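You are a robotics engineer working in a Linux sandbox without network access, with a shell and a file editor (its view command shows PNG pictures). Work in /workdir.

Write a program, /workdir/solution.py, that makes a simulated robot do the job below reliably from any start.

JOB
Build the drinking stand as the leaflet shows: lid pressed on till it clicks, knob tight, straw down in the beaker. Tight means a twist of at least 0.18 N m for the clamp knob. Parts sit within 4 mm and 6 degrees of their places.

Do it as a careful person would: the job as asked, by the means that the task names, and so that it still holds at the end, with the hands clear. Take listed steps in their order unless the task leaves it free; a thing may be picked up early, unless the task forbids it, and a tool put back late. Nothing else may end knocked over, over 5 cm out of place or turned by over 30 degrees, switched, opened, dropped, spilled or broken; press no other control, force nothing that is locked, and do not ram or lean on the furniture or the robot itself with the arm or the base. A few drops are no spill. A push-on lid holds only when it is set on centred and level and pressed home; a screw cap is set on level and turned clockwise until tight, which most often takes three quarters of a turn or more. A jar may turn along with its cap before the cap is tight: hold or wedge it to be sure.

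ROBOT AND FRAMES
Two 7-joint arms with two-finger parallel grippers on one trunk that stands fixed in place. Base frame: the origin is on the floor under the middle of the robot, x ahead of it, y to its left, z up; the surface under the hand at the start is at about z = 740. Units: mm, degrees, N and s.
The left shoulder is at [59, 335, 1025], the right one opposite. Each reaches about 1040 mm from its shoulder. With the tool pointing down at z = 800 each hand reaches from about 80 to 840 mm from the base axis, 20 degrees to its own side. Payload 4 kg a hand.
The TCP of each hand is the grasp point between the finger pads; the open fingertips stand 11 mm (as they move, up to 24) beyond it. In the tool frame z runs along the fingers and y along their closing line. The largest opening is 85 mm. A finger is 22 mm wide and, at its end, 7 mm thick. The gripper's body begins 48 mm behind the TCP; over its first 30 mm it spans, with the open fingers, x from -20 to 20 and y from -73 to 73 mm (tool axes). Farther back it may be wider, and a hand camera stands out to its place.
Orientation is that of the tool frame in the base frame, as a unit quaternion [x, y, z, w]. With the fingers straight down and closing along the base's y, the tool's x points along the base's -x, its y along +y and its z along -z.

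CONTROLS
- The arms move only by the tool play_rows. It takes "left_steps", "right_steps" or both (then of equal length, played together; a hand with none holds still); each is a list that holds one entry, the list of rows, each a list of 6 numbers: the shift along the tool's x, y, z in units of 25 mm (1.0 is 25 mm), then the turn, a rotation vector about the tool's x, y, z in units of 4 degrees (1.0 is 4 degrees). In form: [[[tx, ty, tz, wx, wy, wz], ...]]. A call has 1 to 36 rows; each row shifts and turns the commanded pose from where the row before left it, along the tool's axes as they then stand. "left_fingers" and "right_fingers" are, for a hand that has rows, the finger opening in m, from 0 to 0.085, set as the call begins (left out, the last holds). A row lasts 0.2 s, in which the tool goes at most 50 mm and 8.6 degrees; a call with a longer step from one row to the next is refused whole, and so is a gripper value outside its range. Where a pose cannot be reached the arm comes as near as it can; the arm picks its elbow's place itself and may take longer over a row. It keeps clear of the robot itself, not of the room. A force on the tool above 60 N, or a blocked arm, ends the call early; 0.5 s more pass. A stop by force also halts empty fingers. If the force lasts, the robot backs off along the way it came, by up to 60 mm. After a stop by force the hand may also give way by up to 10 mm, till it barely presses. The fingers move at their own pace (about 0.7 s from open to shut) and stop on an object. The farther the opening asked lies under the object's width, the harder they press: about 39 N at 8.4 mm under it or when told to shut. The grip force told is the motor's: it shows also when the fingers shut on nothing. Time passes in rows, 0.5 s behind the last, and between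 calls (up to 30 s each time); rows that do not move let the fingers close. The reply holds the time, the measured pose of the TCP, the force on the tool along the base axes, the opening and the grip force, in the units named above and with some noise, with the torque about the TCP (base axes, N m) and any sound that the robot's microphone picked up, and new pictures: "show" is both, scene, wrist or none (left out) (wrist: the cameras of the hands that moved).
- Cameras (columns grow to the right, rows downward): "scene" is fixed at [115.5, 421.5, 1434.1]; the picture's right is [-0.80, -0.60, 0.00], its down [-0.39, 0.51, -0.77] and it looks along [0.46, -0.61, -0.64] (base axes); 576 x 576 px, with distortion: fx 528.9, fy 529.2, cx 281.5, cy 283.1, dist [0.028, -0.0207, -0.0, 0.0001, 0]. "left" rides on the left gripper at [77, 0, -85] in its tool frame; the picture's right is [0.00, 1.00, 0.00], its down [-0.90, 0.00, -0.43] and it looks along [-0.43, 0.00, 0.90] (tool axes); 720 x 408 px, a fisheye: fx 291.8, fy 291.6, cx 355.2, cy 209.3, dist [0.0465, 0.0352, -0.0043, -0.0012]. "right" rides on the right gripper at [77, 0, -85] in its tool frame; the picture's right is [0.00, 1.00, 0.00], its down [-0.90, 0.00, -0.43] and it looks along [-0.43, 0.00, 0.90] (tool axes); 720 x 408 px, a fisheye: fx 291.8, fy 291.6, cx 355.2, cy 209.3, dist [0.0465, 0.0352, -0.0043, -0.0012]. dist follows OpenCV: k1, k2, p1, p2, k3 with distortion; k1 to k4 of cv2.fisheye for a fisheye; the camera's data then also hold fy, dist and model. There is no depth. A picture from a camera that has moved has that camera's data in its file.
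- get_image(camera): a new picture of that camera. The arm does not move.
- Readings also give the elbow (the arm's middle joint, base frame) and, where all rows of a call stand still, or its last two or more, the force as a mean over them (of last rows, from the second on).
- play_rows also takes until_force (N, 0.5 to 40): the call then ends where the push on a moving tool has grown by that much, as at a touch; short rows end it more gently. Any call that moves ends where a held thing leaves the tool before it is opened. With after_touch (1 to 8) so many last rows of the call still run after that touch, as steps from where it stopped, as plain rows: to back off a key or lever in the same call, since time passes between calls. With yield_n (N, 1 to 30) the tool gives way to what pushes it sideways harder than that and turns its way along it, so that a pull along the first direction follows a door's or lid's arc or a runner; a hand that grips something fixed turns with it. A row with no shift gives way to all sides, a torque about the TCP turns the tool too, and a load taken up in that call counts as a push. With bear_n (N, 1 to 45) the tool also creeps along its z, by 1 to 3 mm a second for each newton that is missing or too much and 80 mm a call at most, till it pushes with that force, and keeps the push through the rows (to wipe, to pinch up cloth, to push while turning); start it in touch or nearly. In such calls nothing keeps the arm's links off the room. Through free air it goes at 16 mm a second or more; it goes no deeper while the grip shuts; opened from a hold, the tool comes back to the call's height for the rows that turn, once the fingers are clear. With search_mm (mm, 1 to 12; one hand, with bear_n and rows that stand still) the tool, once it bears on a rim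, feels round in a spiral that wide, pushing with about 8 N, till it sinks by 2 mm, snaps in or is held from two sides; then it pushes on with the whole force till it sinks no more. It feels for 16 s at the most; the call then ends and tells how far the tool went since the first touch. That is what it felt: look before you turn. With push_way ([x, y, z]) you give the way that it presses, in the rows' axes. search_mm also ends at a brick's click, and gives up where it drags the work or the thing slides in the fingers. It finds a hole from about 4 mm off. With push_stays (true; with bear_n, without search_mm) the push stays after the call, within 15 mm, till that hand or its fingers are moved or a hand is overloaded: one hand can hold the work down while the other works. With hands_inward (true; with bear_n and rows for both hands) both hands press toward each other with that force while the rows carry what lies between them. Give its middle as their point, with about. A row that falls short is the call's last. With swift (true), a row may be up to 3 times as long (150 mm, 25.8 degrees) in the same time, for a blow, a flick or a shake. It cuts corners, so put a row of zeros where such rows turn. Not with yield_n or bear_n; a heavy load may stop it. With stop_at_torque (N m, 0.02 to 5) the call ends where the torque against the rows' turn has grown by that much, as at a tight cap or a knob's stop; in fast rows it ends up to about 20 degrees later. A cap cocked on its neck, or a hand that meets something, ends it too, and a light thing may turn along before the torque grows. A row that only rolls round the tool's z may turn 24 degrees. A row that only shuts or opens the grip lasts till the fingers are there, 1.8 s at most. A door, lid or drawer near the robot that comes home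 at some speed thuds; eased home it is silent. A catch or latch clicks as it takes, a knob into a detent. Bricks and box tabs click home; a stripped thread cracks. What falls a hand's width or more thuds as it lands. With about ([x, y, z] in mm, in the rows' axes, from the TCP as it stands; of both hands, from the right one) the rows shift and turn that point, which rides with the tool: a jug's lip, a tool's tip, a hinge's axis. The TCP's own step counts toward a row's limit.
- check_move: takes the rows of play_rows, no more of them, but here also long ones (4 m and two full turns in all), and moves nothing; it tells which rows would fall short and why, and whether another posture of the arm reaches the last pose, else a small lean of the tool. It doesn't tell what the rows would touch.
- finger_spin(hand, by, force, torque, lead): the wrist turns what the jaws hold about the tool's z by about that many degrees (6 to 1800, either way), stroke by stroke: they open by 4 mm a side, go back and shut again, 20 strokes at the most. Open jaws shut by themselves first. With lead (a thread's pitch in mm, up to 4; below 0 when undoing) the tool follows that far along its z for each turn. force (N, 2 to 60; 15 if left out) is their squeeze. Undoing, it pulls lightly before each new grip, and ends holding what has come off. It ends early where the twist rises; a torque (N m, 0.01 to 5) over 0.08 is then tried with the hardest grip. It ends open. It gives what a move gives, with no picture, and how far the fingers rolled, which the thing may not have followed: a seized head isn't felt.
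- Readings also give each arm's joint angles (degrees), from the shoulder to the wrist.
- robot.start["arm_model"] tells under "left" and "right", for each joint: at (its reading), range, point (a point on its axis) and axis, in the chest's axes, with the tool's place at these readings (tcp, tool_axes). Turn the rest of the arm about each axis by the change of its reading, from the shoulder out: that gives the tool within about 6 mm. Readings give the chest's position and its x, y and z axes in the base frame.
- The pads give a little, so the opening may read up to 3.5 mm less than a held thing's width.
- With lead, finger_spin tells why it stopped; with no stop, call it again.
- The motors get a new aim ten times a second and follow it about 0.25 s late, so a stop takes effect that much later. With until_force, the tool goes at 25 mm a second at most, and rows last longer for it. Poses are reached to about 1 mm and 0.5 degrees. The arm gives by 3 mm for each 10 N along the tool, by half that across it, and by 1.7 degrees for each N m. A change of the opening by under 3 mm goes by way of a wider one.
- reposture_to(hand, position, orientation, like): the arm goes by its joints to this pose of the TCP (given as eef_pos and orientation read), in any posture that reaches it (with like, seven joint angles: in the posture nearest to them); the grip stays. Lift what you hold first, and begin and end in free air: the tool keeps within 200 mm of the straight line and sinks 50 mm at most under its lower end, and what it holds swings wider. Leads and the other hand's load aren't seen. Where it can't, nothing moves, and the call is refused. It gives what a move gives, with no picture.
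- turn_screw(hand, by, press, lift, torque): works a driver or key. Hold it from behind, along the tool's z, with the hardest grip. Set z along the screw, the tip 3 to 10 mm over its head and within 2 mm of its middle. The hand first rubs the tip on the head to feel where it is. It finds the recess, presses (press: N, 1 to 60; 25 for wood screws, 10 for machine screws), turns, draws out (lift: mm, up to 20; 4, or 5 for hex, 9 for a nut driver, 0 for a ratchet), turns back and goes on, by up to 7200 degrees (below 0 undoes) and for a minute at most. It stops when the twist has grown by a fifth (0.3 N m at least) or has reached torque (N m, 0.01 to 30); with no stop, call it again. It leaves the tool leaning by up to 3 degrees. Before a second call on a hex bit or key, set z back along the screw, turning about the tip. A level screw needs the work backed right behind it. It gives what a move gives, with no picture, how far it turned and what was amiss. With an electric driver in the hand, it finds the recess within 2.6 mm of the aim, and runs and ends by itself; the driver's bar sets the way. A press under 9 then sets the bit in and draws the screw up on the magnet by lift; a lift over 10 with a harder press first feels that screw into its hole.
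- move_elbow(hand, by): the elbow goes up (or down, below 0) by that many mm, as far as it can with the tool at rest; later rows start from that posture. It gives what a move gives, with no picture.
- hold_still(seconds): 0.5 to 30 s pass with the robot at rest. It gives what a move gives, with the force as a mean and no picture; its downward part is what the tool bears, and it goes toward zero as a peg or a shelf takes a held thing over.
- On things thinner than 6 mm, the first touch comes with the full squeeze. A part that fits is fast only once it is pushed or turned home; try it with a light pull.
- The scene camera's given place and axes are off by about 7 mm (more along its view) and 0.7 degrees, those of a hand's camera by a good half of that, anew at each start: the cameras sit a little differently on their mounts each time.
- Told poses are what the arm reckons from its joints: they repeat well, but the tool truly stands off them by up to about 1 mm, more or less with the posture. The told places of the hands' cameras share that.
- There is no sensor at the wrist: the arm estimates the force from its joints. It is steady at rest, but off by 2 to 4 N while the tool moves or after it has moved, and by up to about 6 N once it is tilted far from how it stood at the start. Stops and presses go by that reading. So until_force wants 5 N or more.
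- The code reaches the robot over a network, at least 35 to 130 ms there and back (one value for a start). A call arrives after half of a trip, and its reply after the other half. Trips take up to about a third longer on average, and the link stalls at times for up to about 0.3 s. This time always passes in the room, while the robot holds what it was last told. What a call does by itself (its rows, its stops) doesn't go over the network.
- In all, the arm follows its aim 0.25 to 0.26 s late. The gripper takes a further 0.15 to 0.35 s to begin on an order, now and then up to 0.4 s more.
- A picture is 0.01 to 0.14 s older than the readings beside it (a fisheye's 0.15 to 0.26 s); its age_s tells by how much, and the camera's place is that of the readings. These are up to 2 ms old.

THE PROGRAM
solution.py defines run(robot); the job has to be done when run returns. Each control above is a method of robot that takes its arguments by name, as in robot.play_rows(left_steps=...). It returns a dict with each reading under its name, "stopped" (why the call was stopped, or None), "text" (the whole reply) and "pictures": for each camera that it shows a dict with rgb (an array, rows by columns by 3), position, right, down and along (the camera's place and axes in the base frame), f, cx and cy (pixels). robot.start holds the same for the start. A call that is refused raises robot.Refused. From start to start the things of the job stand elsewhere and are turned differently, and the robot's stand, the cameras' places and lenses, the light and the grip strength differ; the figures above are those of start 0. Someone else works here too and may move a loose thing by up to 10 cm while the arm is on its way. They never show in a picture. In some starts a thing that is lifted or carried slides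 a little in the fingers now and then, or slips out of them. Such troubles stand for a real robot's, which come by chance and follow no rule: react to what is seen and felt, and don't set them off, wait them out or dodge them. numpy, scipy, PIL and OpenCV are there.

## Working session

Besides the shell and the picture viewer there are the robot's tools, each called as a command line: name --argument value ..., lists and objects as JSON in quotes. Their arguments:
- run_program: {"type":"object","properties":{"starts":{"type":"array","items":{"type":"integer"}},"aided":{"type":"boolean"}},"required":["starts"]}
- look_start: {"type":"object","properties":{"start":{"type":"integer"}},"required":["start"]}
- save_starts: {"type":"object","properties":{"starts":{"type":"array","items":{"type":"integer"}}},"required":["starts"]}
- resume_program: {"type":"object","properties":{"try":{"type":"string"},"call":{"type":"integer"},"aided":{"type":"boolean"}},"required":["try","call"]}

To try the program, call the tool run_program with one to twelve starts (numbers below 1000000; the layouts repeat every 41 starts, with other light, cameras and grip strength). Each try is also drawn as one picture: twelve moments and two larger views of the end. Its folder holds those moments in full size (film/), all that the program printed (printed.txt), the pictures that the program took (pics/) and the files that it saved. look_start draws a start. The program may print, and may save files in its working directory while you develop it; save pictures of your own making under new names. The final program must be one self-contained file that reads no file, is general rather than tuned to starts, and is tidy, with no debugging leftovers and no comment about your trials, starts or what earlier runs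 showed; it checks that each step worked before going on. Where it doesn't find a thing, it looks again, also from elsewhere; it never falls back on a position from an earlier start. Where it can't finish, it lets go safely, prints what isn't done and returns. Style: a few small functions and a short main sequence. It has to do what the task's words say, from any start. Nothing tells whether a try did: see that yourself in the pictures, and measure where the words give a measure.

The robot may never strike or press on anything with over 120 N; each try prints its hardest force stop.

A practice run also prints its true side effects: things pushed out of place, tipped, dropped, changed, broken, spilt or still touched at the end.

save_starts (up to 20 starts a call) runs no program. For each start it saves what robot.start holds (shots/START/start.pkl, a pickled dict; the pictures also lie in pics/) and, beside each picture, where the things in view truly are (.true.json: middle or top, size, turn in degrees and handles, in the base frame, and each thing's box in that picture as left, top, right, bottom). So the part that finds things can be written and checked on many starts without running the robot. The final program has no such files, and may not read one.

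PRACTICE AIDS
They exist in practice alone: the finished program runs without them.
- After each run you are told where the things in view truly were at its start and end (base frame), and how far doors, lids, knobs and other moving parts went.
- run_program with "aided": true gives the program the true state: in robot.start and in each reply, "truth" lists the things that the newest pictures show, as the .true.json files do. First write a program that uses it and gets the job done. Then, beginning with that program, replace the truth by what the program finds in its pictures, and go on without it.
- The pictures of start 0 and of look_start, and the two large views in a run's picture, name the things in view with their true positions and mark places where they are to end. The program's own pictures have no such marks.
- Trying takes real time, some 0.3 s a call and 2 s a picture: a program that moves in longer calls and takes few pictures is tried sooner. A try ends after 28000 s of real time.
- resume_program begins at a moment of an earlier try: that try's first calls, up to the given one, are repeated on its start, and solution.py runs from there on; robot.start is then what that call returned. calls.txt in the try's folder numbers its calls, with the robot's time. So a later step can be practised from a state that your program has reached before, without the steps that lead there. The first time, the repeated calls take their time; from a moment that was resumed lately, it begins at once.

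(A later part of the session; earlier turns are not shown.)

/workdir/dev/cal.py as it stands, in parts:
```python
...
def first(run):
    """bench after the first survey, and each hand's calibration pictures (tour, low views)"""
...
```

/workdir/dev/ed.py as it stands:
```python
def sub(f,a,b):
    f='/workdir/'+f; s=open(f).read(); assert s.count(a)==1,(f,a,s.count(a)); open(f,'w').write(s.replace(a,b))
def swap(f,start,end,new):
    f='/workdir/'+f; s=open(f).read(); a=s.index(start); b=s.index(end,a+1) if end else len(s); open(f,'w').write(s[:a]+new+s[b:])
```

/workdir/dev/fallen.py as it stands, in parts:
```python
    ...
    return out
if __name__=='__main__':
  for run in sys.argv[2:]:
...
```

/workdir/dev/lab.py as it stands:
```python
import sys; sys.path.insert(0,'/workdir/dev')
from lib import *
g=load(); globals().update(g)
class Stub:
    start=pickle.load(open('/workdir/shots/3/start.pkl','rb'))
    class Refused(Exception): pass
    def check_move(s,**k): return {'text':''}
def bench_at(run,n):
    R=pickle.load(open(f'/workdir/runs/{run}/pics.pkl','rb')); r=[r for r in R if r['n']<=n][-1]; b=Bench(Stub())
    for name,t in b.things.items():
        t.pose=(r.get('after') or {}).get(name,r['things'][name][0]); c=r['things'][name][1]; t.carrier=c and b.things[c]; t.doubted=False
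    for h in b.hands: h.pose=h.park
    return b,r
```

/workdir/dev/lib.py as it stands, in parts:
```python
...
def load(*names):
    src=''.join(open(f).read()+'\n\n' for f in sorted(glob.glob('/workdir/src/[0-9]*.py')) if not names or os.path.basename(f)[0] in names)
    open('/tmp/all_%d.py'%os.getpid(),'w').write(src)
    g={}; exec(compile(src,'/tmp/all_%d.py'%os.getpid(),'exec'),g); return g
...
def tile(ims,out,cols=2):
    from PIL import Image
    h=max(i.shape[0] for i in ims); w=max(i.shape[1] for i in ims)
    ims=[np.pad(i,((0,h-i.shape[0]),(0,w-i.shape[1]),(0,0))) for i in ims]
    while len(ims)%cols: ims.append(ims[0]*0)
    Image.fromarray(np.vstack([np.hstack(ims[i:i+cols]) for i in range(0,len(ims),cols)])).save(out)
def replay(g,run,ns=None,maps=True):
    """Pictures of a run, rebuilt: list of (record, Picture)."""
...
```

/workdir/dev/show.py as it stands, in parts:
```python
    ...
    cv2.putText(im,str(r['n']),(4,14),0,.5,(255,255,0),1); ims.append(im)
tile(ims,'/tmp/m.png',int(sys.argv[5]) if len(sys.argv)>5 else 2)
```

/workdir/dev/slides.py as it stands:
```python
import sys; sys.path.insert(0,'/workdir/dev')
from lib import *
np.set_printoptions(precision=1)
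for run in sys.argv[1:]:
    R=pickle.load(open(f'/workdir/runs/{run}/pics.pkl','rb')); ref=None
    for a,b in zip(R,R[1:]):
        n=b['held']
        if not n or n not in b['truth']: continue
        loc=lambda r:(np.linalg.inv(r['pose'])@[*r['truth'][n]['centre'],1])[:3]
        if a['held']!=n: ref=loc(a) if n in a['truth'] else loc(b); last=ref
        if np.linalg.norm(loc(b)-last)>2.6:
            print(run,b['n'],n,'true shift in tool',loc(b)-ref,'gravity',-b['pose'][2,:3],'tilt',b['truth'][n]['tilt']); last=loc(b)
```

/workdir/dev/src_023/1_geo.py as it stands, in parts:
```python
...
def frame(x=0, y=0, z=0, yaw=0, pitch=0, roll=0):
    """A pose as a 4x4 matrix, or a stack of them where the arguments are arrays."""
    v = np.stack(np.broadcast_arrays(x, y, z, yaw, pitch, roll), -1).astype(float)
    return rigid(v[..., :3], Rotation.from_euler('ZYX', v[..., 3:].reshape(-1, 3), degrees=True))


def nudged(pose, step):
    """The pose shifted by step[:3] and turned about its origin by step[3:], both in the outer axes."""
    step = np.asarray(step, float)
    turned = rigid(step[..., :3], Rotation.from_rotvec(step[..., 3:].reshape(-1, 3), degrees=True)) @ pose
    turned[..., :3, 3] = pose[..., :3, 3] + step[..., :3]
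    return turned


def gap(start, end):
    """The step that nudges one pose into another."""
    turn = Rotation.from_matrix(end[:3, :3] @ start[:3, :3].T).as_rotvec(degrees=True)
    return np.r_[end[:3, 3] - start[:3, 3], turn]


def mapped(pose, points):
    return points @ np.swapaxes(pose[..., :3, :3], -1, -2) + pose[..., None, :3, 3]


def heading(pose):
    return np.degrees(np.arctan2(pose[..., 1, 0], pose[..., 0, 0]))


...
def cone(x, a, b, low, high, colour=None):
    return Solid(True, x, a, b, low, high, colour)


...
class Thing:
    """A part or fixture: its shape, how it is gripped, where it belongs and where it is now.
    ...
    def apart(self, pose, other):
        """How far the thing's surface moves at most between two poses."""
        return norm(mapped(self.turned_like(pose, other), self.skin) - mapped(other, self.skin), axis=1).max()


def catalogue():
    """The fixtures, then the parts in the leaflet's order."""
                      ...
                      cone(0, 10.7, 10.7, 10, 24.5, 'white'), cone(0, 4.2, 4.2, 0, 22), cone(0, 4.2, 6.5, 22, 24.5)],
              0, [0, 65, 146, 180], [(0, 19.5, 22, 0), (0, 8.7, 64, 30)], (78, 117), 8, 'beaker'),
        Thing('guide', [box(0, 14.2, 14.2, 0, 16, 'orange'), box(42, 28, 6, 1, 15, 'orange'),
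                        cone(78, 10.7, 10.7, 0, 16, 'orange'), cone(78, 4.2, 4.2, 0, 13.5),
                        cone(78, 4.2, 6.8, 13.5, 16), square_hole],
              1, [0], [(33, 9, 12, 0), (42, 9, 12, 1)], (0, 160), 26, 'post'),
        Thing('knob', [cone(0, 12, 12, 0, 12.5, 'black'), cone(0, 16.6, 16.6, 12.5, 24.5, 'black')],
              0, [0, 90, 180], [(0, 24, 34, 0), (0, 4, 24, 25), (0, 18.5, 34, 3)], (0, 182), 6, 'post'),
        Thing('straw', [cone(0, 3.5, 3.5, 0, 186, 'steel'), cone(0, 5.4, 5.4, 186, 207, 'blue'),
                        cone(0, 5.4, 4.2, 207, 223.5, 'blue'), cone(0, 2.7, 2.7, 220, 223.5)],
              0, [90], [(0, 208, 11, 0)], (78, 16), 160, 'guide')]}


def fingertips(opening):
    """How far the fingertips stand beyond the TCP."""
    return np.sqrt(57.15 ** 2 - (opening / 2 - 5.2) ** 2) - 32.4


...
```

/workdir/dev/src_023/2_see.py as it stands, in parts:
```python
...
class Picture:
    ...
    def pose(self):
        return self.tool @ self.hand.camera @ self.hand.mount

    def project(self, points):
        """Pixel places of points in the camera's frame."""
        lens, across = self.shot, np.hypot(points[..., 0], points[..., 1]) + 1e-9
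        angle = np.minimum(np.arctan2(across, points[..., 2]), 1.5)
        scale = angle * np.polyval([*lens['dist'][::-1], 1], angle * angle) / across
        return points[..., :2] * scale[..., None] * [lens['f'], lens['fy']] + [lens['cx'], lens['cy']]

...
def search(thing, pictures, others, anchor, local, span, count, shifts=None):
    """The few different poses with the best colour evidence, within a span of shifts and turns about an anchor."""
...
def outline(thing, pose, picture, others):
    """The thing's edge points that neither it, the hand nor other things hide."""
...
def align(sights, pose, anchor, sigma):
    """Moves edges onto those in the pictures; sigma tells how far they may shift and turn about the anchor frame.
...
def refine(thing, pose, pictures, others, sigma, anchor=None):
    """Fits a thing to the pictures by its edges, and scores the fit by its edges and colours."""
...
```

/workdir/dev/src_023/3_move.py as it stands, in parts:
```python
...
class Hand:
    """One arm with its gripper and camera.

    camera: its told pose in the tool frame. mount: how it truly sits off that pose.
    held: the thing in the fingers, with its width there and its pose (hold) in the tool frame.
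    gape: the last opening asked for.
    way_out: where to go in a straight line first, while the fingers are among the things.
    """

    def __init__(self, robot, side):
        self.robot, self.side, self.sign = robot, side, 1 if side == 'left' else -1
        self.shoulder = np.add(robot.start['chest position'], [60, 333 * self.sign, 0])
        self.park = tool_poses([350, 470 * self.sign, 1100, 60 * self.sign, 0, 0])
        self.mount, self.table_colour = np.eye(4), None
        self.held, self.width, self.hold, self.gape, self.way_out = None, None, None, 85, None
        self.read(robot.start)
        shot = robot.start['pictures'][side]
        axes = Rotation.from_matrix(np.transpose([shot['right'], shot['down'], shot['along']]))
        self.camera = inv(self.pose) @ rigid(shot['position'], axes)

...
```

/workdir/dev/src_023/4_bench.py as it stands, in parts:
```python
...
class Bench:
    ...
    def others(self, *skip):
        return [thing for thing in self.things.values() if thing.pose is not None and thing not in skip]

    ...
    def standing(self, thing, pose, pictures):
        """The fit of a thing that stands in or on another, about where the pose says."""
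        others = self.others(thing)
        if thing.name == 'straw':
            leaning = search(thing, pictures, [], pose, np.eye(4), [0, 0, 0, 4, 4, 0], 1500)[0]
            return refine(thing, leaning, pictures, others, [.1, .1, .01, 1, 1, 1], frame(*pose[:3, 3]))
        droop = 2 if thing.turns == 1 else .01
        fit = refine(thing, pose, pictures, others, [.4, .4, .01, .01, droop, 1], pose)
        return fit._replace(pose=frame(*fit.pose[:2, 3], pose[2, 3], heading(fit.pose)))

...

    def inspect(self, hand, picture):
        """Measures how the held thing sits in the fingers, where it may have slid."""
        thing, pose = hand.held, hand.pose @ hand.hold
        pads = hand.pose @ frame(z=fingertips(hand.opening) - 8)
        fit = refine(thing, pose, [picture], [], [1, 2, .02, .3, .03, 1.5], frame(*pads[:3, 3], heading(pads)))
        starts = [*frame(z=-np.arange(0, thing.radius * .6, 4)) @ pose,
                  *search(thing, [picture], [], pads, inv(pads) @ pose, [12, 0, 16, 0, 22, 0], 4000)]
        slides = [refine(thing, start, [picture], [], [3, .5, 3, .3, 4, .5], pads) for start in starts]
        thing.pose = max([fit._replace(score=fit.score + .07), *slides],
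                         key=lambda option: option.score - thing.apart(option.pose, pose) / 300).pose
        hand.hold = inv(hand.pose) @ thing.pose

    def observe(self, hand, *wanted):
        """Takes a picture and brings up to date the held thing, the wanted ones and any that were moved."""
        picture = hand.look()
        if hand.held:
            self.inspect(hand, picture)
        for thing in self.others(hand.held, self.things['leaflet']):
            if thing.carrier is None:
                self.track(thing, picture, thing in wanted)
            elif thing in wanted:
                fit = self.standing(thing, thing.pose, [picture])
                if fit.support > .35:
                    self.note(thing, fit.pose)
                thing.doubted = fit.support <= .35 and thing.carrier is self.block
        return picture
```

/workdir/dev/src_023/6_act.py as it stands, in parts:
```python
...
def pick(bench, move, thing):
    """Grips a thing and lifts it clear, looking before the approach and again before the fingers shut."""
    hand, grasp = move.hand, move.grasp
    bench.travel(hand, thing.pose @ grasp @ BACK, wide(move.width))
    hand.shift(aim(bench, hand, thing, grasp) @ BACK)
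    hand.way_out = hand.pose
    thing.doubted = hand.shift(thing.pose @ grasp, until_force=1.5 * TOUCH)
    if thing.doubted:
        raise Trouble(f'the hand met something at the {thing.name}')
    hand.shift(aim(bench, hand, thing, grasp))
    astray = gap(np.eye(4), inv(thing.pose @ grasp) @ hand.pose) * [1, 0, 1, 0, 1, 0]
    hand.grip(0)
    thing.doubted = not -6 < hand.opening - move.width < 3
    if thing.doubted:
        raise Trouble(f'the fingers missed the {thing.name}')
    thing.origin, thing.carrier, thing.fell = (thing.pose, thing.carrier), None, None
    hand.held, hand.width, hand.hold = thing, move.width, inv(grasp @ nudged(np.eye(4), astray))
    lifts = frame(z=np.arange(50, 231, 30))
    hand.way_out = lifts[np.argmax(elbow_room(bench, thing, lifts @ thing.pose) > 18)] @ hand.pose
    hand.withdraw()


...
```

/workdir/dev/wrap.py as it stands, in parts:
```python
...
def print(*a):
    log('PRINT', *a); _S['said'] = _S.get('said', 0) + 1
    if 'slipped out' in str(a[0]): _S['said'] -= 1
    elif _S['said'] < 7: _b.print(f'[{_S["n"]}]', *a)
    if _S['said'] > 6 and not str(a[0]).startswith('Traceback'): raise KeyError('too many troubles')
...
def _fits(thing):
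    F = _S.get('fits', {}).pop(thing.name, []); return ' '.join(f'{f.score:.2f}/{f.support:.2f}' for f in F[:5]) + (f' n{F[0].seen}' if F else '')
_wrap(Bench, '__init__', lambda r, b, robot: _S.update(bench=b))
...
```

```bash
cd /workdir && cat > /tmp/c.py <<'E'
import sys; sys.path.insert(0,"/workdir/dev")
from lab import *
import cv2
name=sys.argv[1]; z=float(sys.argv[2]); half=int(sys.argv[3]); sc=int(sys.argv[4]); ims=[]; t=catalogue()[name]
for spec in sys.argv[5:]:
    run,ns=spec.split(':')
    for r,p in replay(g,run,[int(n) for n in ns.split(',')]):
        T=r['after'][name] if 'after' in r else r['things'][name][0]
        im=cv2.resize(np.clip(255*(p.shot['rgb']/255.)**.6,0,255).astype(np.uint8),None,fx=sc,fy=sc,interpolation=cv2.INTER_CUBIC)
        for q in p.project(mapped(inv(p.pose)@T,outline(t,T,p,[])[:,:3])):
            u,v=np.round((q+.5)*sc-.5).astype(int); im[v-1:v+1,u-1:u+1]=(255,0,255)
        q=p.project(mapped(inv(p.pose)@T,np.array([[0,0,z]])))[0].astype(int)
        im=im[max(q[1]-half,0)*sc:(q[1]+half)*sc,(q[0]-half)*sc:(q[0]+half)*sc].copy(); cv2.putText(im,str(r['n']),(4,14),0,.5,(255,255,0),1); ims.append(im)
tile(ims,'/tmp/m.png',3)
E
grep -h "see knob" runs/022_start14/log.txt | head -8 | cut -c1-120; grep "see knob  " runs/023_start12/log.txt | cut -c1-120
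```

```text
[473]   see knob  1.37/0.65 n67  ERR [ 0.4 -0.5  0.2] 
[477]   see knob  0.98/0.39 0.99/0.39 0.99/0.39 n76  ERR [ 0.2 -0.8  0.3] 
[532]   see knob  1.42/0.73 n69  ERR [ 1.4 -0.5 -0.2] tilt90 
[536]   see knob  1.21/0.58 n63  ERR [ 1.3 -0.2  0.2] tilt90 
[543]   see knob held 1.09/0.46 1.19/0.58 1.18/0.55 1.15/0.52 1.12/0.50 n55  ERR [-0.6 -1.6  0.8] tilt2 slid 2.9
[546]   see knob held 1.11/0.54 1.11/0.54 1.10/0.53 1.10/0.53 1.08/0.52 n51  ERR [-1.4 -0.7  0.8] tilt3 slid 0.3
[552]   see knob  1.35/0.68 n66  ERR [-0.2 -0.5  0.3] 
[560]   see knob  1.36/0.62 n67  ERR [ 0.5 -0.2  0.3] 
[266]   see knob  1.40/0.67 n67  ERR [-0.4  0.2  0.2] 
[270]   see knob  1.21/0.60 n76  ERR [-0.3  0.1  0.2] 
[286]   see knob  1.35/0.65 n66  ERR [0.1 0.4 0.2] 
[294]   see knob  1.34/0.67 n68  ERR [0.7 0.7 0.2] 
[298]   see knob  1.14/0.59 0.76/0.18 0.76/0.19 n77  ERR [0.4 0.3 0.2] 
```

```bash
cd /workdir && python3 /tmp/c.py knob 12 52 5 023_start12:266,270 022_start14:532,536 023_start18:279 023_start12:298; cp /tmp/m.png /tmp/a.png;  python3 /tmp/c.py straw 203 52 5 023_start11:330 023_start9:323 023_start10:543,547 023_start10:604 023_start9:339; python3 -c "
from PIL import Image; a=Image.open('/tmp/a.png'); b=Image.open('/tmp/m.png'); c=Image.new('RGB',(a.width,a.height+b.height)); c.paste(a,(0,0)); c.paste(b,(0,a.height)); c.save('/tmp/m.png')"
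```

```text
(no output)
```

View /tmp/m.png

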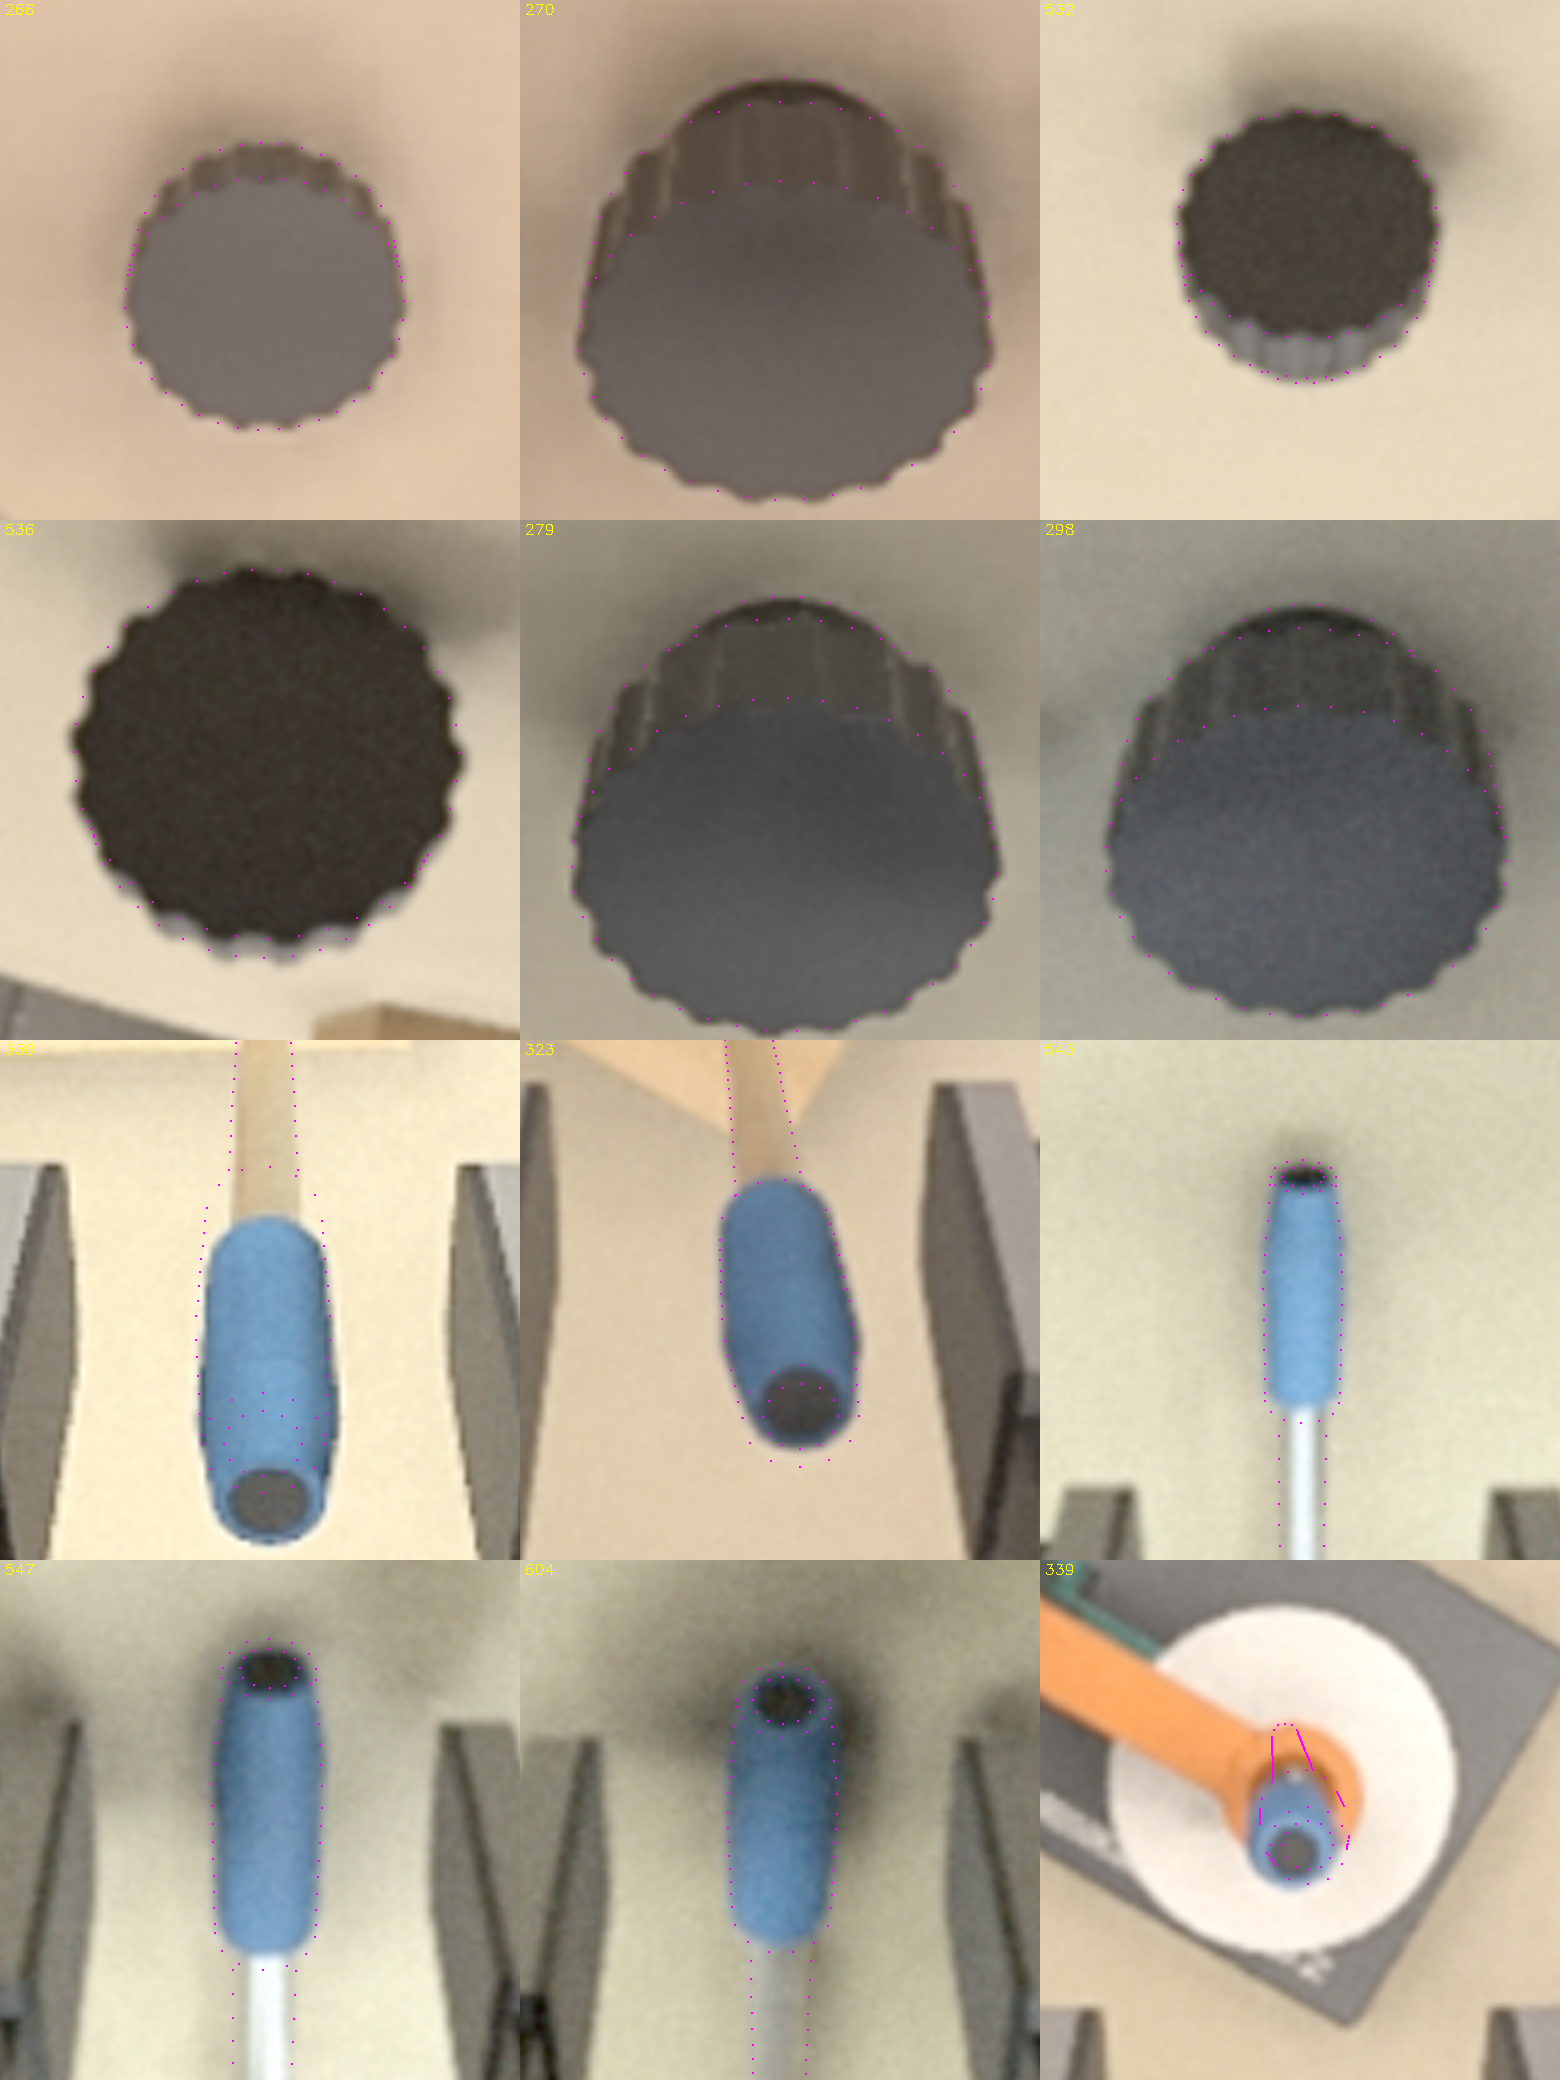

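```bash
cd /workdir && python3 dev/slides.py $(ls runs | grep -E '^0(17|18|19|20|22|23)') 2>&1 | cut -c1-150 | grep -v -E "023_start1[01] .*straw" | head -60
```

```text
018_start0 385 straw true shift in tool [-4.1  2.   0.1] gravity [-0.2  0.   1. ] tilt 2
018_start1 126 ring true shift in tool [ 1.8  0.2 11.2] gravity [0.5 0.  0.9] tilt 16
018_start2 444 straw true shift in tool [-3.8  1.2 -1. ] gravity [-0.3  0.   1. ] tilt 4
018_start2 454 straw true shift in tool [-6.8  1.8 -1.3] gravity [-0.2  0.   1. ] tilt 3
018_start2 478 straw true shift in tool [-9.   0.3 -2. ] gravity [-0.2  0.   1. ] tilt 3
018_start4 1253 knob true shift in tool [-0.9  2.5 -1.2] gravity [0. 0. 1.] tilt 1
019_start0 80 post true shift in tool [ 0.8 -2.5 -0.9] gravity [-0.  0.  1.] tilt 0
019_start1 75 post true shift in tool [ 0.6  0.6 32.2] gravity [-0. -0.  1.] tilt 0
019_start1 88 post true shift in tool [ 2.4  2.3 31.4] gravity [0. 0. 1.] tilt 1
019_start1 92 post true shift in tool [-1.   0.8 32.2] gravity [-0.1  0.   1. ] tilt 7
019_start1 140 post true shift in tool [-3.3 -1.2 31.5] gravity [-0.2 -0.   1. ] tilt 8
019_start1 170 post true shift in tool [-5.3  0.1 33.1] gravity [-0.2 -0.   1. ] tilt 7
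019_start1 200 post true shift in tool [-5.2 -3.2 33.3] gravity [-0.2 -0.1  1. ] tilt 6
019_start1 250 post true shift in tool [-5.3 -5.8 32.2] gravity [-0.2 -0.1  1. ] tilt 6
019_start4 448 straw true shift in tool [-2.4  1.1 -1.2] gravity [-0.2  0.   1. ] tilt 0
020_start1 103 ring true shift in tool [-0.8  0.8 17.3] gravity [-0.  0.  1.] tilt 23
020_start1 107 ring true shift in tool [-3.1  0.6 19.5] gravity [-0.5 -0.   0.9] tilt 0
020_start1 407 straw true shift in tool [-2.3  0.9 -1.2] gravity [-0.2  0.   1. ] tilt 2
020_start5 111 ring true shift in tool [-0.4  2.7  0.5] gravity [ 0. -0.  1.] tilt 1
020_start6 326 straw true shift in tool [-0.3 -0.1  3.5] gravity [-0.2 -0.   1. ] tilt 1
020_start8 105 ring true shift in tool [-2.9  1.4  0.5] gravity [0.5 0.  0.9] tilt 0
020_start8 290 guide true shift in tool [-0.7  2.6  0.2] gravity [-0. -0.  1.] tilt 0
022_start13 130 post true shift in tool [1.2 1.2 2.5] gravity [-0.6  0.   0.8] tilt 0
022_start13 727 knob true shift in tool [ 1.1  2.7 -1.7] gravity [ 0.5 -0.   0.9] tilt 89
022_start13 795 knob true shift in tool [-0.7  0.6  2.6] gravity [0.8 0.  0.6] tilt 1
022_start14 104 ring true shift in tool [ 1.7 -0.8  3. ] gravity [0.5 0.  0.9] tilt 5
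022_start14 674 straw true shift in tool [-2.4  1.6 -1.8] gravity [-0.2  0.   1. ] tilt 0
022_start15 155 ring true shift in tool [ 1.5  1.8 -1.6] gravity [0.5 0.  0.9] tilt 0
022_start15 611 knob true shift in tool [-0.9 -1.7  2.6] gravity [-0.9  0.   0.3] tilt 1
022_start16 103 ring true shift in tool [0.8 0.7 2.7] gravity [0.5 0.  0.9] tilt 3
022_start16 131 spacer true shift in tool [-2.4  1.1  7.6] gravity [-0.3 -0.   0.9] tilt 1
023_start10 157 beaker true shift in tool [ 3.2 -0.3 -0.6] gravity [0. 0. 1.] tilt 1
023_start12 355 straw true shift in tool [ 2.9  1.6 -0. ] gravity [-0.3  0.   0.9] tilt 0
023_start16 190 lid true shift in tool [-2.3 -1.1 -0.6] gravity [-0.3  0.   0.9] tilt 0
023_start16 300 straw true shift in tool [ 4.9 -0.1  2.3] gravity [-0.2 -0.   1. ] tilt 1
023_start17 275 guide true shift in tool [-2.3  1.1  0.4] gravity [0.2 0.  1. ] tilt 0
023_start17 353 straw true shift in tool [-1.7 -1.9  0.7] gravity [-0.2 -0.   1. ] tilt 1
023_start18 197 beaker true shift in tool [-1.8 -1.9  2. ] gravity [-0.6 -0.   0.8] tilt 2
023_start18 293 knob true shift in tool [-1.7  0.1 -2.4] gravity [-0.4 -0.   0.9] tilt 25
023_start18 360 knob true shift in tool [-5.8 -0.4 -2.5] gravity [-0.4 -0.   0.9] tilt 25
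023_start9 104 post true shift in tool [ 2.6  0.9 -0.9] gravity [-0. -0.  1.] tilt 0
023_start9 188 beaker true shift in tool [-1.6 -1.2  8.6] gravity [-0.6  0.   0.8] tilt 3
023_start9 252 guide true shift in tool [-1.   0.4  3.6] gravity [ 0. -0.  1.] tilt 0
023_start9 330 straw true shift in tool [ 2.7 -3.6  0.4] gravity [-0.3  0.   0.9] tilt 1
```

```bash
cd /workdir && python3 - <<'E'
import sys; sys.path.insert(0,'dev')
from ed import *
sub('src/4_bench.py',"""            return refine(thing, leaning, pictures, others, [.1, .1, .01, 1, 1, 1], frame(*pose[:3, 3]))
""","""            starts = [leaning @ frame(pitch=a, roll=b) for a, b in product(np.linspace(-1.2, 1.2, 5), repeat=2)]
            return max((refine(thing, start, pictures, others, [.1, .1, .01, 1, 1, 1], frame(*pose[:3, 3])) for start in starts),
                       key=lambda fit: fit.score)
""")
sub('src/4_bench.py',"""        thing.pose = max([fit._replace(score=fit.score + .07), *slides],
                         key=lambda option: option.score - thing.apart(option.pose, pose) / 300).pose
""","""        thing.pose = max([fit._replace(score=fit.score + .07), *slides], key=lambda option: option.score
                         - thing.apart(option.pose, pose) / 300 - norm(gap(option.pose, pose)[3:]) / 120).pose
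""")
E
cat > dev/strawfit.py <<'E'
import sys; sys.path.insert(0,"/workdir/dev")
from lab import *
np.set_printoptions(precision=1)
def cases(runs):
    for run in runs:
        R=pickle.load(open(f'/workdir/runs/{run}/pics.pkl','rb'))
        ns=[r['n'] for r in R if 'after' in r and not r['held'] and r['after']['straw'] is not None and 'straw' in r['truth'] and r['truth']['straw']['tilt']<10
            and norm(mapped(inv(r['pose'])@r['after']['straw'],np.array([[0,0,208.]]))[0])<100]
        for r,p in replay(g,run,ns[:4]):
            b,_=bench_at(run,r['n']); yield run,r,p,b
if __name__=='__main__':
    for run,r,p,b in cases(sys.argv[1:]):
        t=b.things['straw']; T=frame(*t.pose[:3,3]); t0=time.time(); f=b.standing(t,T,[p])
        print(run,r['n'],t.carrier and t.carrier.name,f'{f.score:.2f}/{f.support:.2f}',mapped(f.pose,t.middle)[0]-r['truth']['straw']['centre'],'old',mapped(t.pose,t.middle)[0]-r['truth']['straw']['centre'],f'{time.time()-t0:.1f}s')
E
python3 dev/strawfit.py $(ls runs | grep ^023)
```

```text
023_start10 62 block 1.48/0.78 [ 0.4 -2.6 -1.4] old [-0.6  0.2 -1.3] 0.3s
023_start10 66 block 0.70/0.29 [ 0.1  8.  -1.4] old [-0.7 -0.4 -1.3] 0.3s
023_start10 337 block 0.86/0.72 [-0.3 -0.  -1.3] old [-0.3 -0.1 -1.3] 0.3s
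023_start10 341 block 1.24/0.66 [ 0.  -0.3 -1.3] old [ 1.5  2.5 -1.3] 0.3s
023_start11 66 block 1.49/0.78 [ 2.3 -2.5 -1.4] old [ 0.5 -0.2 -1.3] 0.3s
023_start11 70 block 0.35/0.23 [-0.6  5.8 -1.3] old [ 0.3  0.4 -1.3] 0.2s
023_start11 326 block 1.13/0.69 [-0.8 -0.1 -0.3] old [ 1.2  0.8 -0.3] 0.3s
023_start11 330 block 1.28/0.66 [-0.6 -0.  -0.3] old [ 1.2  1.4 -0.3] 0.3s
023_start12 62 block 1.33/0.72 [-0.5 -0.2 -1.3] old [-1.  -0.1 -1.3] 0.6s
023_start12 344 block 1.08/0.74 [-0.9  0.3 -0.3] old [ 1.7 -0.4 -0.3] 0.4s
023_start12 348 block 1.33/0.71 [-0.7  0.3 -0.3] old [-1.3  0.1 -0.3] 0.3s
023_start12 364 base 0.89/0.63 [ 0.7  0.1 -0.3] old [ 1.1  0.1 -0.3] 0.5s
023_start16 64 block 1.57/0.84 [-0.5 -2.9 -1.4] old [-0.1 -0.3 -1.3] 0.3s
023_start16 68 block 0.93/0.55 [-0.  -2.7 -1.4] old [ 0.6 -0.9 -1.3] 0.3s
023_start16 289 block 1.19/0.74 [ 0.3  0.2 -1.3] old [ 3.7  1.  -1.3] 0.3s
023_start16 293 block 1.27/0.73 [ 0.1  0.  -1.3] old [ 0.1  0.  -1.3] 0.3s
023_start17 62 block 1.41/0.82 [-1.9 -2.7 -1.4] old [-1.   0.3 -1.3] 0.3s
023_start17 66 block 0.79/0.37 [ 4.2  9.9 -1.5] old [-0.8  0.3 -1.3] 0.3s
023_start17 342 block 1.27/0.75 [-0.2  0.5 -1.3] old [-0.3  0.4 -1.3] 0.3s
023_start17 346 block 1.14/0.67 [-0.1  0.2 -1.3] old [ 1.6  1.6 -1.3] 0.3s
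023_start18 66 block 1.14/0.70 [-0.3  0.1 -1.3] old [-0.1  0.4 -1.3] 0.3s
023_start18 70 block 1.26/0.68 [-0.4  0.1 -1.3] old [ 0.2 -0.3 -1.3] 0.3s
023_start18 458 block 1.30/0.73 [-0.5  1.2 -1.3] old [-0.7  1.  -1.3] 0.3s
023_start18 462 block 1.28/0.67 [-0.9  0.7 -1.3] old [-1.2  0.2 -1.3] 0.3s
023_start19 66 block 1.50/0.82 [ 1.6 -3.4 -1.4] old [ 0.4 -0.7 -1.3] 0.3s
023_start19 70 block 0.67/0.32 [-4.4 11.3 -1.7] old [-0.2 -1.1 -1.3] 0.2s
023_start19 293 block 1.31/0.75 [-0.7 -0.4 -1.3] old [ 1.8  0.8 -1.3] 0.3s
023_start19 297 block 1.35/0.69 [-0.3 -0.5 -1.3] old [ 1.8  0.6 -1.3] 0.3s
023_start9 93 block 1.55/0.79 [-0.7 -2.6 -1.4] old [-0.4  0.6 -1.3] 0.3s
023_start9 97 block 0.00/0.00 [-0.4  0.6 -1.3] old [-0.7  0.3 -1.3] 0.1s
023_start9 319 block 1.03/0.72 [-1.3  0.4 -1.3] old [ 0.2  2.7 -1.3] 0.3s
023_start9 323 block 1.24/0.70 [-1.3  0.7 -1.3] old [-1.8  0.3 -1.3] 0.3s
```

```bash
cd /workdir && cat > /tmp/d.py <<'E'
import sys; sys.path.insert(0,"/workdir/dev")
from strawfit import *
np.set_printoptions(precision=2)
S=[]
for run,r,p,b in cases([r for r in sorted(os.listdir('/workdir/runs')) if r.startswith('023')]):
    if r['n']<250: continue
    t=b.things['straw']; f=b.standing(t,frame(*t.pose[:3,3]),[p]); p.maps=None; S.append((p,f.pose,b.others(t),[.3,.3,.01,1,1,1]))
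for r,p in replay(g,'023_start10',[543,547,600,604]): p.maps=None; S.append((p,r['after']['straw'],[],[3,3,.5,1,1,3]))
def make(r,l,c,ch,b0,b,m,t,h,i): return Thing('straw',[cone(0,r,r,0,l,'steel'),cone(0,b0-c,b0,l,l+ch,'blue'),cone(0,b0,b,l+ch,m,'blue'),cone(0,b,t,m,h,'blue'),cone(0,i,i,h-3.5,h)],0)
def val(x):
    t=make(*x); return np.mean([align([(p,outline(t,T,p,O))],T,frame(*T[:3,3]),sg)[1] for p,T,O,sg in S])
x=np.array([3.5,186,.8,2,5.4,5.4,207,4.2,223.5,2.7]); best=val(x); print(len(S),best)
for st in (.8,.4,.2,.1):
    for i in range(len(x)):
        for s in (st,-st):
            for _ in range(3):
                y=x.copy(); y[i]+=s*(4 if i==6 else 1)
                if y[2]<0 or y[3]<.3: break
                v=val(y)
                if v>best+.001: x,best=y,v
                else: break
    print(x,round(best,3),flush=True)
E
timeout 560 python3 /tmp/d.py
```

```text
21 0.6894830626064168
[  3.5 186.8   2.4   2.    5.4   5.4 210.2   4.2 223.5   2.7] 0.727
[  3.5 186.8   2.4   2.    5.4   5.4 211.8   4.2 223.5   2.7] 0.731
[  3.5 186.8   2.4   2.    5.4   5.4 211.8   4.2 223.5   2.7] 0.731
[  3.5 186.8   2.4   2.    5.4   5.4 211.8   4.2 223.5   2.7] 0.731
```

```bash
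cd /workdir && python3 - <<'E'
import sys; sys.path.insert(0,'dev')
from ed import *
sub('src/1_geo.py',"""        Thing('straw', [cone(0, 3.5, 3.5, 0, 186, 'steel'), cone(0, 5.4, 5.4, 186, 207, 'blue'),
                        cone(0, 5.4, 4.2, 207, 223.5, 'blue'),""","""        Thing('straw', [cone(0, 3.5, 3.5, 0, 188.4, 'steel'), cone(0, 5.4, 5.4, 188.4, 211, 'blue'),
                        cone(0, 5.4, 4.2, 211, 223.5, 'blue'),""")
E
cat > dev/reinspect.py <<'E'
import sys; sys.path.insert(0,'/workdir/dev')
from lib import *
np.set_printoptions(precision=1)
g=load(); globals().update(g); C=catalogue()
class B(Bench):
    def __init__(s): s.things=C
E={}
for run in sys.argv[1:]:
    R=pickle.load(open(f'/workdir/runs/{run}/pics.pkl','rb')); ns=[c['n'] for a,b,c in zip(R,R[1:],R[2:]) if c['held'] and not (a['held'] and b['held']) and 'after' in c]; prev=None
    for n in ns:
        (r,p),=replay(g,run,[n])
        h=p.hand; h.held=t=C[r['held']]; h.hold=r['hold'] if prev is None or prev[0]!=t.name or n-prev[1]>6 else prev[2]; before=h.pose@h.hold; B().inspect(h,p); prev=t.name,n,h.hold
        if t.name not in r['truth']: continue
        tr=r['truth'][t.name]; err=lambda T:(norm(mapped(T,t.middle)[0]-tr['centre']),abs(np.degrees(np.arccos(min(1,T[2,2])))-tr['tilt']))
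        a,b=err(r['after'][t.name]),err(t.pose); E.setdefault(t.name,[]).append((*a,*b))
        if b[0]>3 or b[1]>2.5: print(run,n,t.name,'tilt',tr['tilt'],'old',np.array(a),'new',np.array(b),mapped(t.pose,t.middle)[0]-tr['centre'],'prior',np.array(err(before)),flush=True)
for k,v in E.items(): print(k,len(v),np.round(np.mean(v,0),2).tolist())
E
(python3 dev/reinspect.py 023_start9 023_start10 023_start11 023_start12 023_start16 023_start17 023_start18 023_start19 > /tmp/1.txt 2>&1 &  python3 dev/reinspect.py 020_start0 020_start1 020_start5 020_start6 020_start7 020_start8 022_start14 022_start15 022_start16 019_start1 > /tmp/2.txt 2>&1; wait); cat /tmp/1.txt /tmp/2.txt
```

```text
023_start10 614 straw tilt 1 old [7.4 0.8] new [3.3 0.6] [ 0.1  2.6 -2.1] prior [3.4 0.7]
023_start12 76 post tilt 0 old [0.9 0.2] new [9.1 4.4] [-0.6  7.2  5.4] prior [0.9 0.2]
023_start18 77 post tilt 0 old [3.7 0.2] new [4.2 0.3] [-0.2  1.6 -3.9] prior [1.  0.6]
023_start18 80 post tilt 1 old [3.4 0.6] new [4.  0.7] [-0.1  2.3 -3.2] prior [4.  0.7]
023_start19 307 straw tilt 1 old [3.8 0.1] new [6.4 0.3] [ 1.   0.1 -6.3] prior [0.9 0.8]
post 16 [1.18, 0.36, 1.76, 0.63]
ring 22 [0.86, 0.36, 0.85, 0.36]
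spacer 16 [1.09, 0.46, 0.99, 0.48]
beaker 16 [1.35, 0.47, 1.35, 0.47]
lid 16 [1.14, 0.87, 0.88, 0.32]
guide 16 [0.79, 0.34, 0.78, 0.33]
knob 20 [0.92, 1.53, 0.93, 0.29]
straw 20 [3.62, 2.03, 2.12, 0.59]
020_start1 103 ring tilt 23 old [1.3 4.2] new [1.6 3.8] [ 0.9 -0.1 -1.3] prior [17.6 22.8]
020_start1 107 ring tilt 0 old [1.9 3. ] new [2.2 3.3] [ 0.9 -0.6  1.9] prior [2.7 0.4]
020_start6 326 straw tilt 1 old [2.5 0.6] new [3.4 0.4] [-0.1 -0.4 -3.4] prior [3.2 0.8]
020_start6 329 straw tilt 0 old [1.5 0.3] new [4.4 0.3] [-0.4 -0.5 -4.3] prior [4.3 0.2]
022_start14 107 ring tilt 1 old [3.2 0.9] new [3.2 0.9] [ 1.1 -1.7  2.5] prior [3.2 1. ]
022_start14 456 guide tilt 0 old [3.3 0.7] new [3.3 0.7] [ 1.4 -0.3  3. ] prior [2.  0.1]
022_start15 611 knob tilt 1 old [3.1 0.8] new [3.1 0.8] [ 1.4 -1.  -2.6] prior [3.  0.8]
022_start15 614 knob tilt 1 old [3.9 0.7] new [3.9 0.7] [ 1.9 -0.4 -3.4] prior [4.1 0.7]
022_start15 697 straw tilt 1 old [3.6 0.6] new [3.8 0.6] [-2.6 -1.8 -2. ] prior [2.4 0.7]
022_start16 131 spacer tilt 1 old [3.7 0.1] new [3.7 0.1] [ 0.7 -0.1  3.6] prior [8.1 0.8]
022_start16 134 spacer tilt 1 old [3.6 0.8] new [3.6 0.8] [ 0.5 -0.3  3.6] prior [3.6 0.9]
019_start1 78 post tilt 0 old [32.2  0.4] new [3.5 0.4] [ 1.1 -2.1 -2.6] prior [3.1 0.4]
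post 20 [4.39, 0.26, 1.45, 0.27]
ring 24 [1.57, 0.63, 1.59, 0.62]
spacer 18 [1.33, 0.26, 1.33, 0.26]
beaker 16 [1.36, 0.46, 1.36, 0.46]
lid 16 [1.5, 0.65, 1.5, 0.65]
guide 16 [1.55, 0.31, 1.55, 0.3]
knob 20 [1.46, 0.67, 1.47, 0.53]
straw 15 [2.13, 0.79, 2.38, 0.78]
```

```bash
cd /workdir && python3 - <<'E'
import sys; sys.path.insert(0,'dev')
from ed import *
swap('src/4_bench.py','    def inspect(self','    def observe(','''    def inspect(self, hand, picture):
        """Measures how the held thing sits in the fingers: as it was gripped, or slid, which is mostly downward."""
        thing, pose, gripped = hand.held, hand.pose @ hand.hold, hand.pose @ hand.first_hold
        pads = hand.pose @ frame(z=fingertips(hand.opening) - 8)

        def worth(fit):
            slide = gap(pads, fit.pose @ inv(gripped) @ pads)
            return fit.score - norm(slide * [1, 1, 1 if slide[2] > 0 else .2, .5, .5, .5]) / 60
        kept = [refine(thing, start, [picture], [], [1, 2, .02, .3, .03, 1.5], frame(*pads[:3, 3], heading(pads)))
                for start in (gripped, pose)]
        starts = [pose, *frame(z=-np.arange(0, thing.radius * .6, 4)) @ gripped,
                  *search(thing, [picture], [], pads, inv(pads) @ pose, [12, 0, 16, 0, 22, 0], 4000)]
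        slid = [refine(thing, start, [picture], [], [3, .5, 3, .3, 4, .5], pads) for start in starts]
        thing.pose = max([fit._replace(score=fit.score + .07) for fit in kept] + slid, key=worth).pose
        hand.hold = inv(hand.pose) @ thing.pose

''')
sub('src/6_act.py',"""    hand.held, hand.width, hand.hold = thing, move.width, inv(grasp @ nudged(np.eye(4), astray))
""","""    hand.held, hand.width = thing, move.width
    hand.hold = hand.first_hold = inv(grasp @ nudged(np.eye(4), astray))
""")
sub('src/3_move.py',"""        self.held, self.width, self.hold, self.gape, self.way_out = None, None, None, 85, None
""","""        self.held, self.width, self.hold, self.first_hold, self.gape, self.way_out = None, None, None, None, 85, None
""")
sub('src/3_move.py',"its pose (hold) in the tool frame.","its pose in the tool frame, now (hold) and at first.")
sub('dev/reinspect.py',"before=h.pose@h.hold;","first=r['hold'] if h.hold is r['hold'] else first; h.first_hold=first; before=h.pose@h.hold;")
E
(python3 dev/reinspect.py 023_start9 023_start10 023_start11 023_start12 023_start16 023_start17 023_start18 023_start19 > /tmp/1.txt 2>&1 &  python3 dev/reinspect.py 020_start0 020_start1 020_start5 020_start6 020_start7 020_start8 022_start14 022_start15 022_start16 019_start1 > /tmp/2.txt 2>&1; wait); cat /tmp/1.txt /tmp/2.txt
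```

```text
023_start9 333 straw tilt 0 old [1.2 0.3] new [3.9 0.2] [-1.4  0.2 -3.7] prior [1.1 0.3]
023_start10 614 straw tilt 1 old [7.4 0.8] new [3.3 0.6] [ 0.1  2.6 -2.1] prior [3.4 0.7]
023_start11 340 straw tilt 0 old [16.9 12.7] new [6.1 0.7] [-0.2  0.7 -6. ] prior [3.6 0.2]
023_start18 77 post tilt 0 old [3.7 0.2] new [3.7 0.2] [-0.2  1.4 -3.4] prior [1.  0.6]
023_start18 80 post tilt 1 old [3.4 0.6] new [3.4 0.6] [-0.1  2.2 -2.7] prior [3.5 0.6]
post 16 [1.18, 0.36, 1.55, 0.45]
ring 22 [0.86, 0.36, 0.84, 0.37]
spacer 16 [1.09, 0.46, 0.98, 0.48]
beaker 16 [1.35, 0.47, 1.31, 0.48]
lid 16 [1.14, 0.87, 0.88, 0.31]
guide 16 [0.79, 0.34, 0.78, 0.34]
knob 20 [0.92, 1.53, 0.93, 0.29]
straw 20 [3.62, 2.03, 2.11, 0.6]
020_start1 103 ring tilt 23 old [1.3 4.2] new [1.6 3.8] [ 0.9 -0.1 -1.3] prior [17.6 22.8]
020_start1 107 ring tilt 0 old [1.9 3. ] new [2.2 3.3] [ 0.9 -0.6  1.9] prior [2.7 0.4]
020_start6 326 straw tilt 1 old [2.5 0.6] new [3.4 0.4] [-0.1 -0.4 -3.4] prior [3.2 0.8]
020_start6 329 straw tilt 0 old [1.5 0.3] new [4.4 0.3] [-0.4 -0.5 -4.3] prior [4.3 0.2]
022_start14 107 ring tilt 1 old [3.2 0.9] new [3.2 0.9] [ 1.1 -1.7  2.5] prior [3.2 1. ]
022_start14 456 guide tilt 0 old [3.3 0.7] new [3.3 0.7] [ 1.4 -0.3  3. ] prior [2.  0.1]
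022_start14 546 knob tilt 3 old [1.7 2.9] new [1.7 2.9] [-1.4 -0.7  0.8] prior [1.8 2.9]
022_start15 611 knob tilt 1 old [3.1 0.8] new [3.1 0.8] [ 1.4 -1.  -2.6] prior [3.  0.8]
022_start15 614 knob tilt 1 old [3.9 0.7] new [3.9 0.7] [ 1.9 -0.4 -3.4] prior [4.1 0.7]
022_start15 697 straw tilt 1 old [3.6 0.6] new [3.8 0.6] [-2.6 -1.8 -2. ] prior [2.4 0.7]
022_start16 131 spacer tilt 1 old [3.7 0.1] new [3.7 0.1] [ 0.7 -0.1  3.6] prior [8.1 0.8]
022_start16 134 spacer tilt 1 old [3.6 0.8] new [3.6 0.8] [ 0.5 -0.3  3.6] prior [3.6 0.9]
019_start1 78 post tilt 0 old [32.2  0.4] new [3.5 0.4] [ 1.1 -2.1 -2.6] prior [3.1 0.4]
post 20 [4.39, 0.26, 1.45, 0.27]
ring 24 [1.57, 0.63, 1.6, 0.62]
spacer 18 [1.33, 0.26, 1.33, 0.26]
beaker 16 [1.36, 0.46, 1.37, 0.46]
lid 16 [1.5, 0.65, 1.5, 0.65]
guide 16 [1.55, 0.31, 1.56, 0.32]
knob 20 [1.46, 0.67, 1.46, 0.67]
straw 15 [2.13, 0.79, 2.38, 0.78]
```

```bash
cd /workdir && grep -E '^\[(488|489|490|491|492|493)\]' runs/023_start11/log.txt | cut -c1-330; grep -E '^ *(489|490|491|492)' runs/023_start11/calls.txt | cut -c1-250; grep -h "Trouble" runs/023*/log.txt | sed 's/.*Trouble//' | sort | uniq -c
```

```text
[489] play_rows right [ 569.3 -301.5  955.4] op 10.8 F [0.3, 0.3, 0.6] stopped in row 6 (right hand): the force on the tool changed by as much as was asked; the  []
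[489] lower straw 0.1
[491] play_rows right [ 587.2 -289.6  993.6] op 33.6 F [-0.1, -0.9, -0.1]  ['right hand out of reach, approached as far as the arm can: row 5 (row 5: joint 6 at its end (1 is at the shoulder); short by 10.0 mm and 0.0 degrees)']
[491] PRINT Trouble: the right arm stopped short.
489 920.0 s play_rows
490 921.8 s play_rows
491 923.9 s play_rows
492 924.0 s check_move
      4 : nothing is under the straw.
      1 : the guide slipped out.
      1 : the knob does not go in.
      1 : the right arm stopped short.
      1 : the ring has slid too far in the fingers.
      1 : the ring is not where it was.
      1 : the spacer slipped out.
      2 : the straw does not go in.
      6 : the straw is not in its place.
      2 : the straw slipped out.
```

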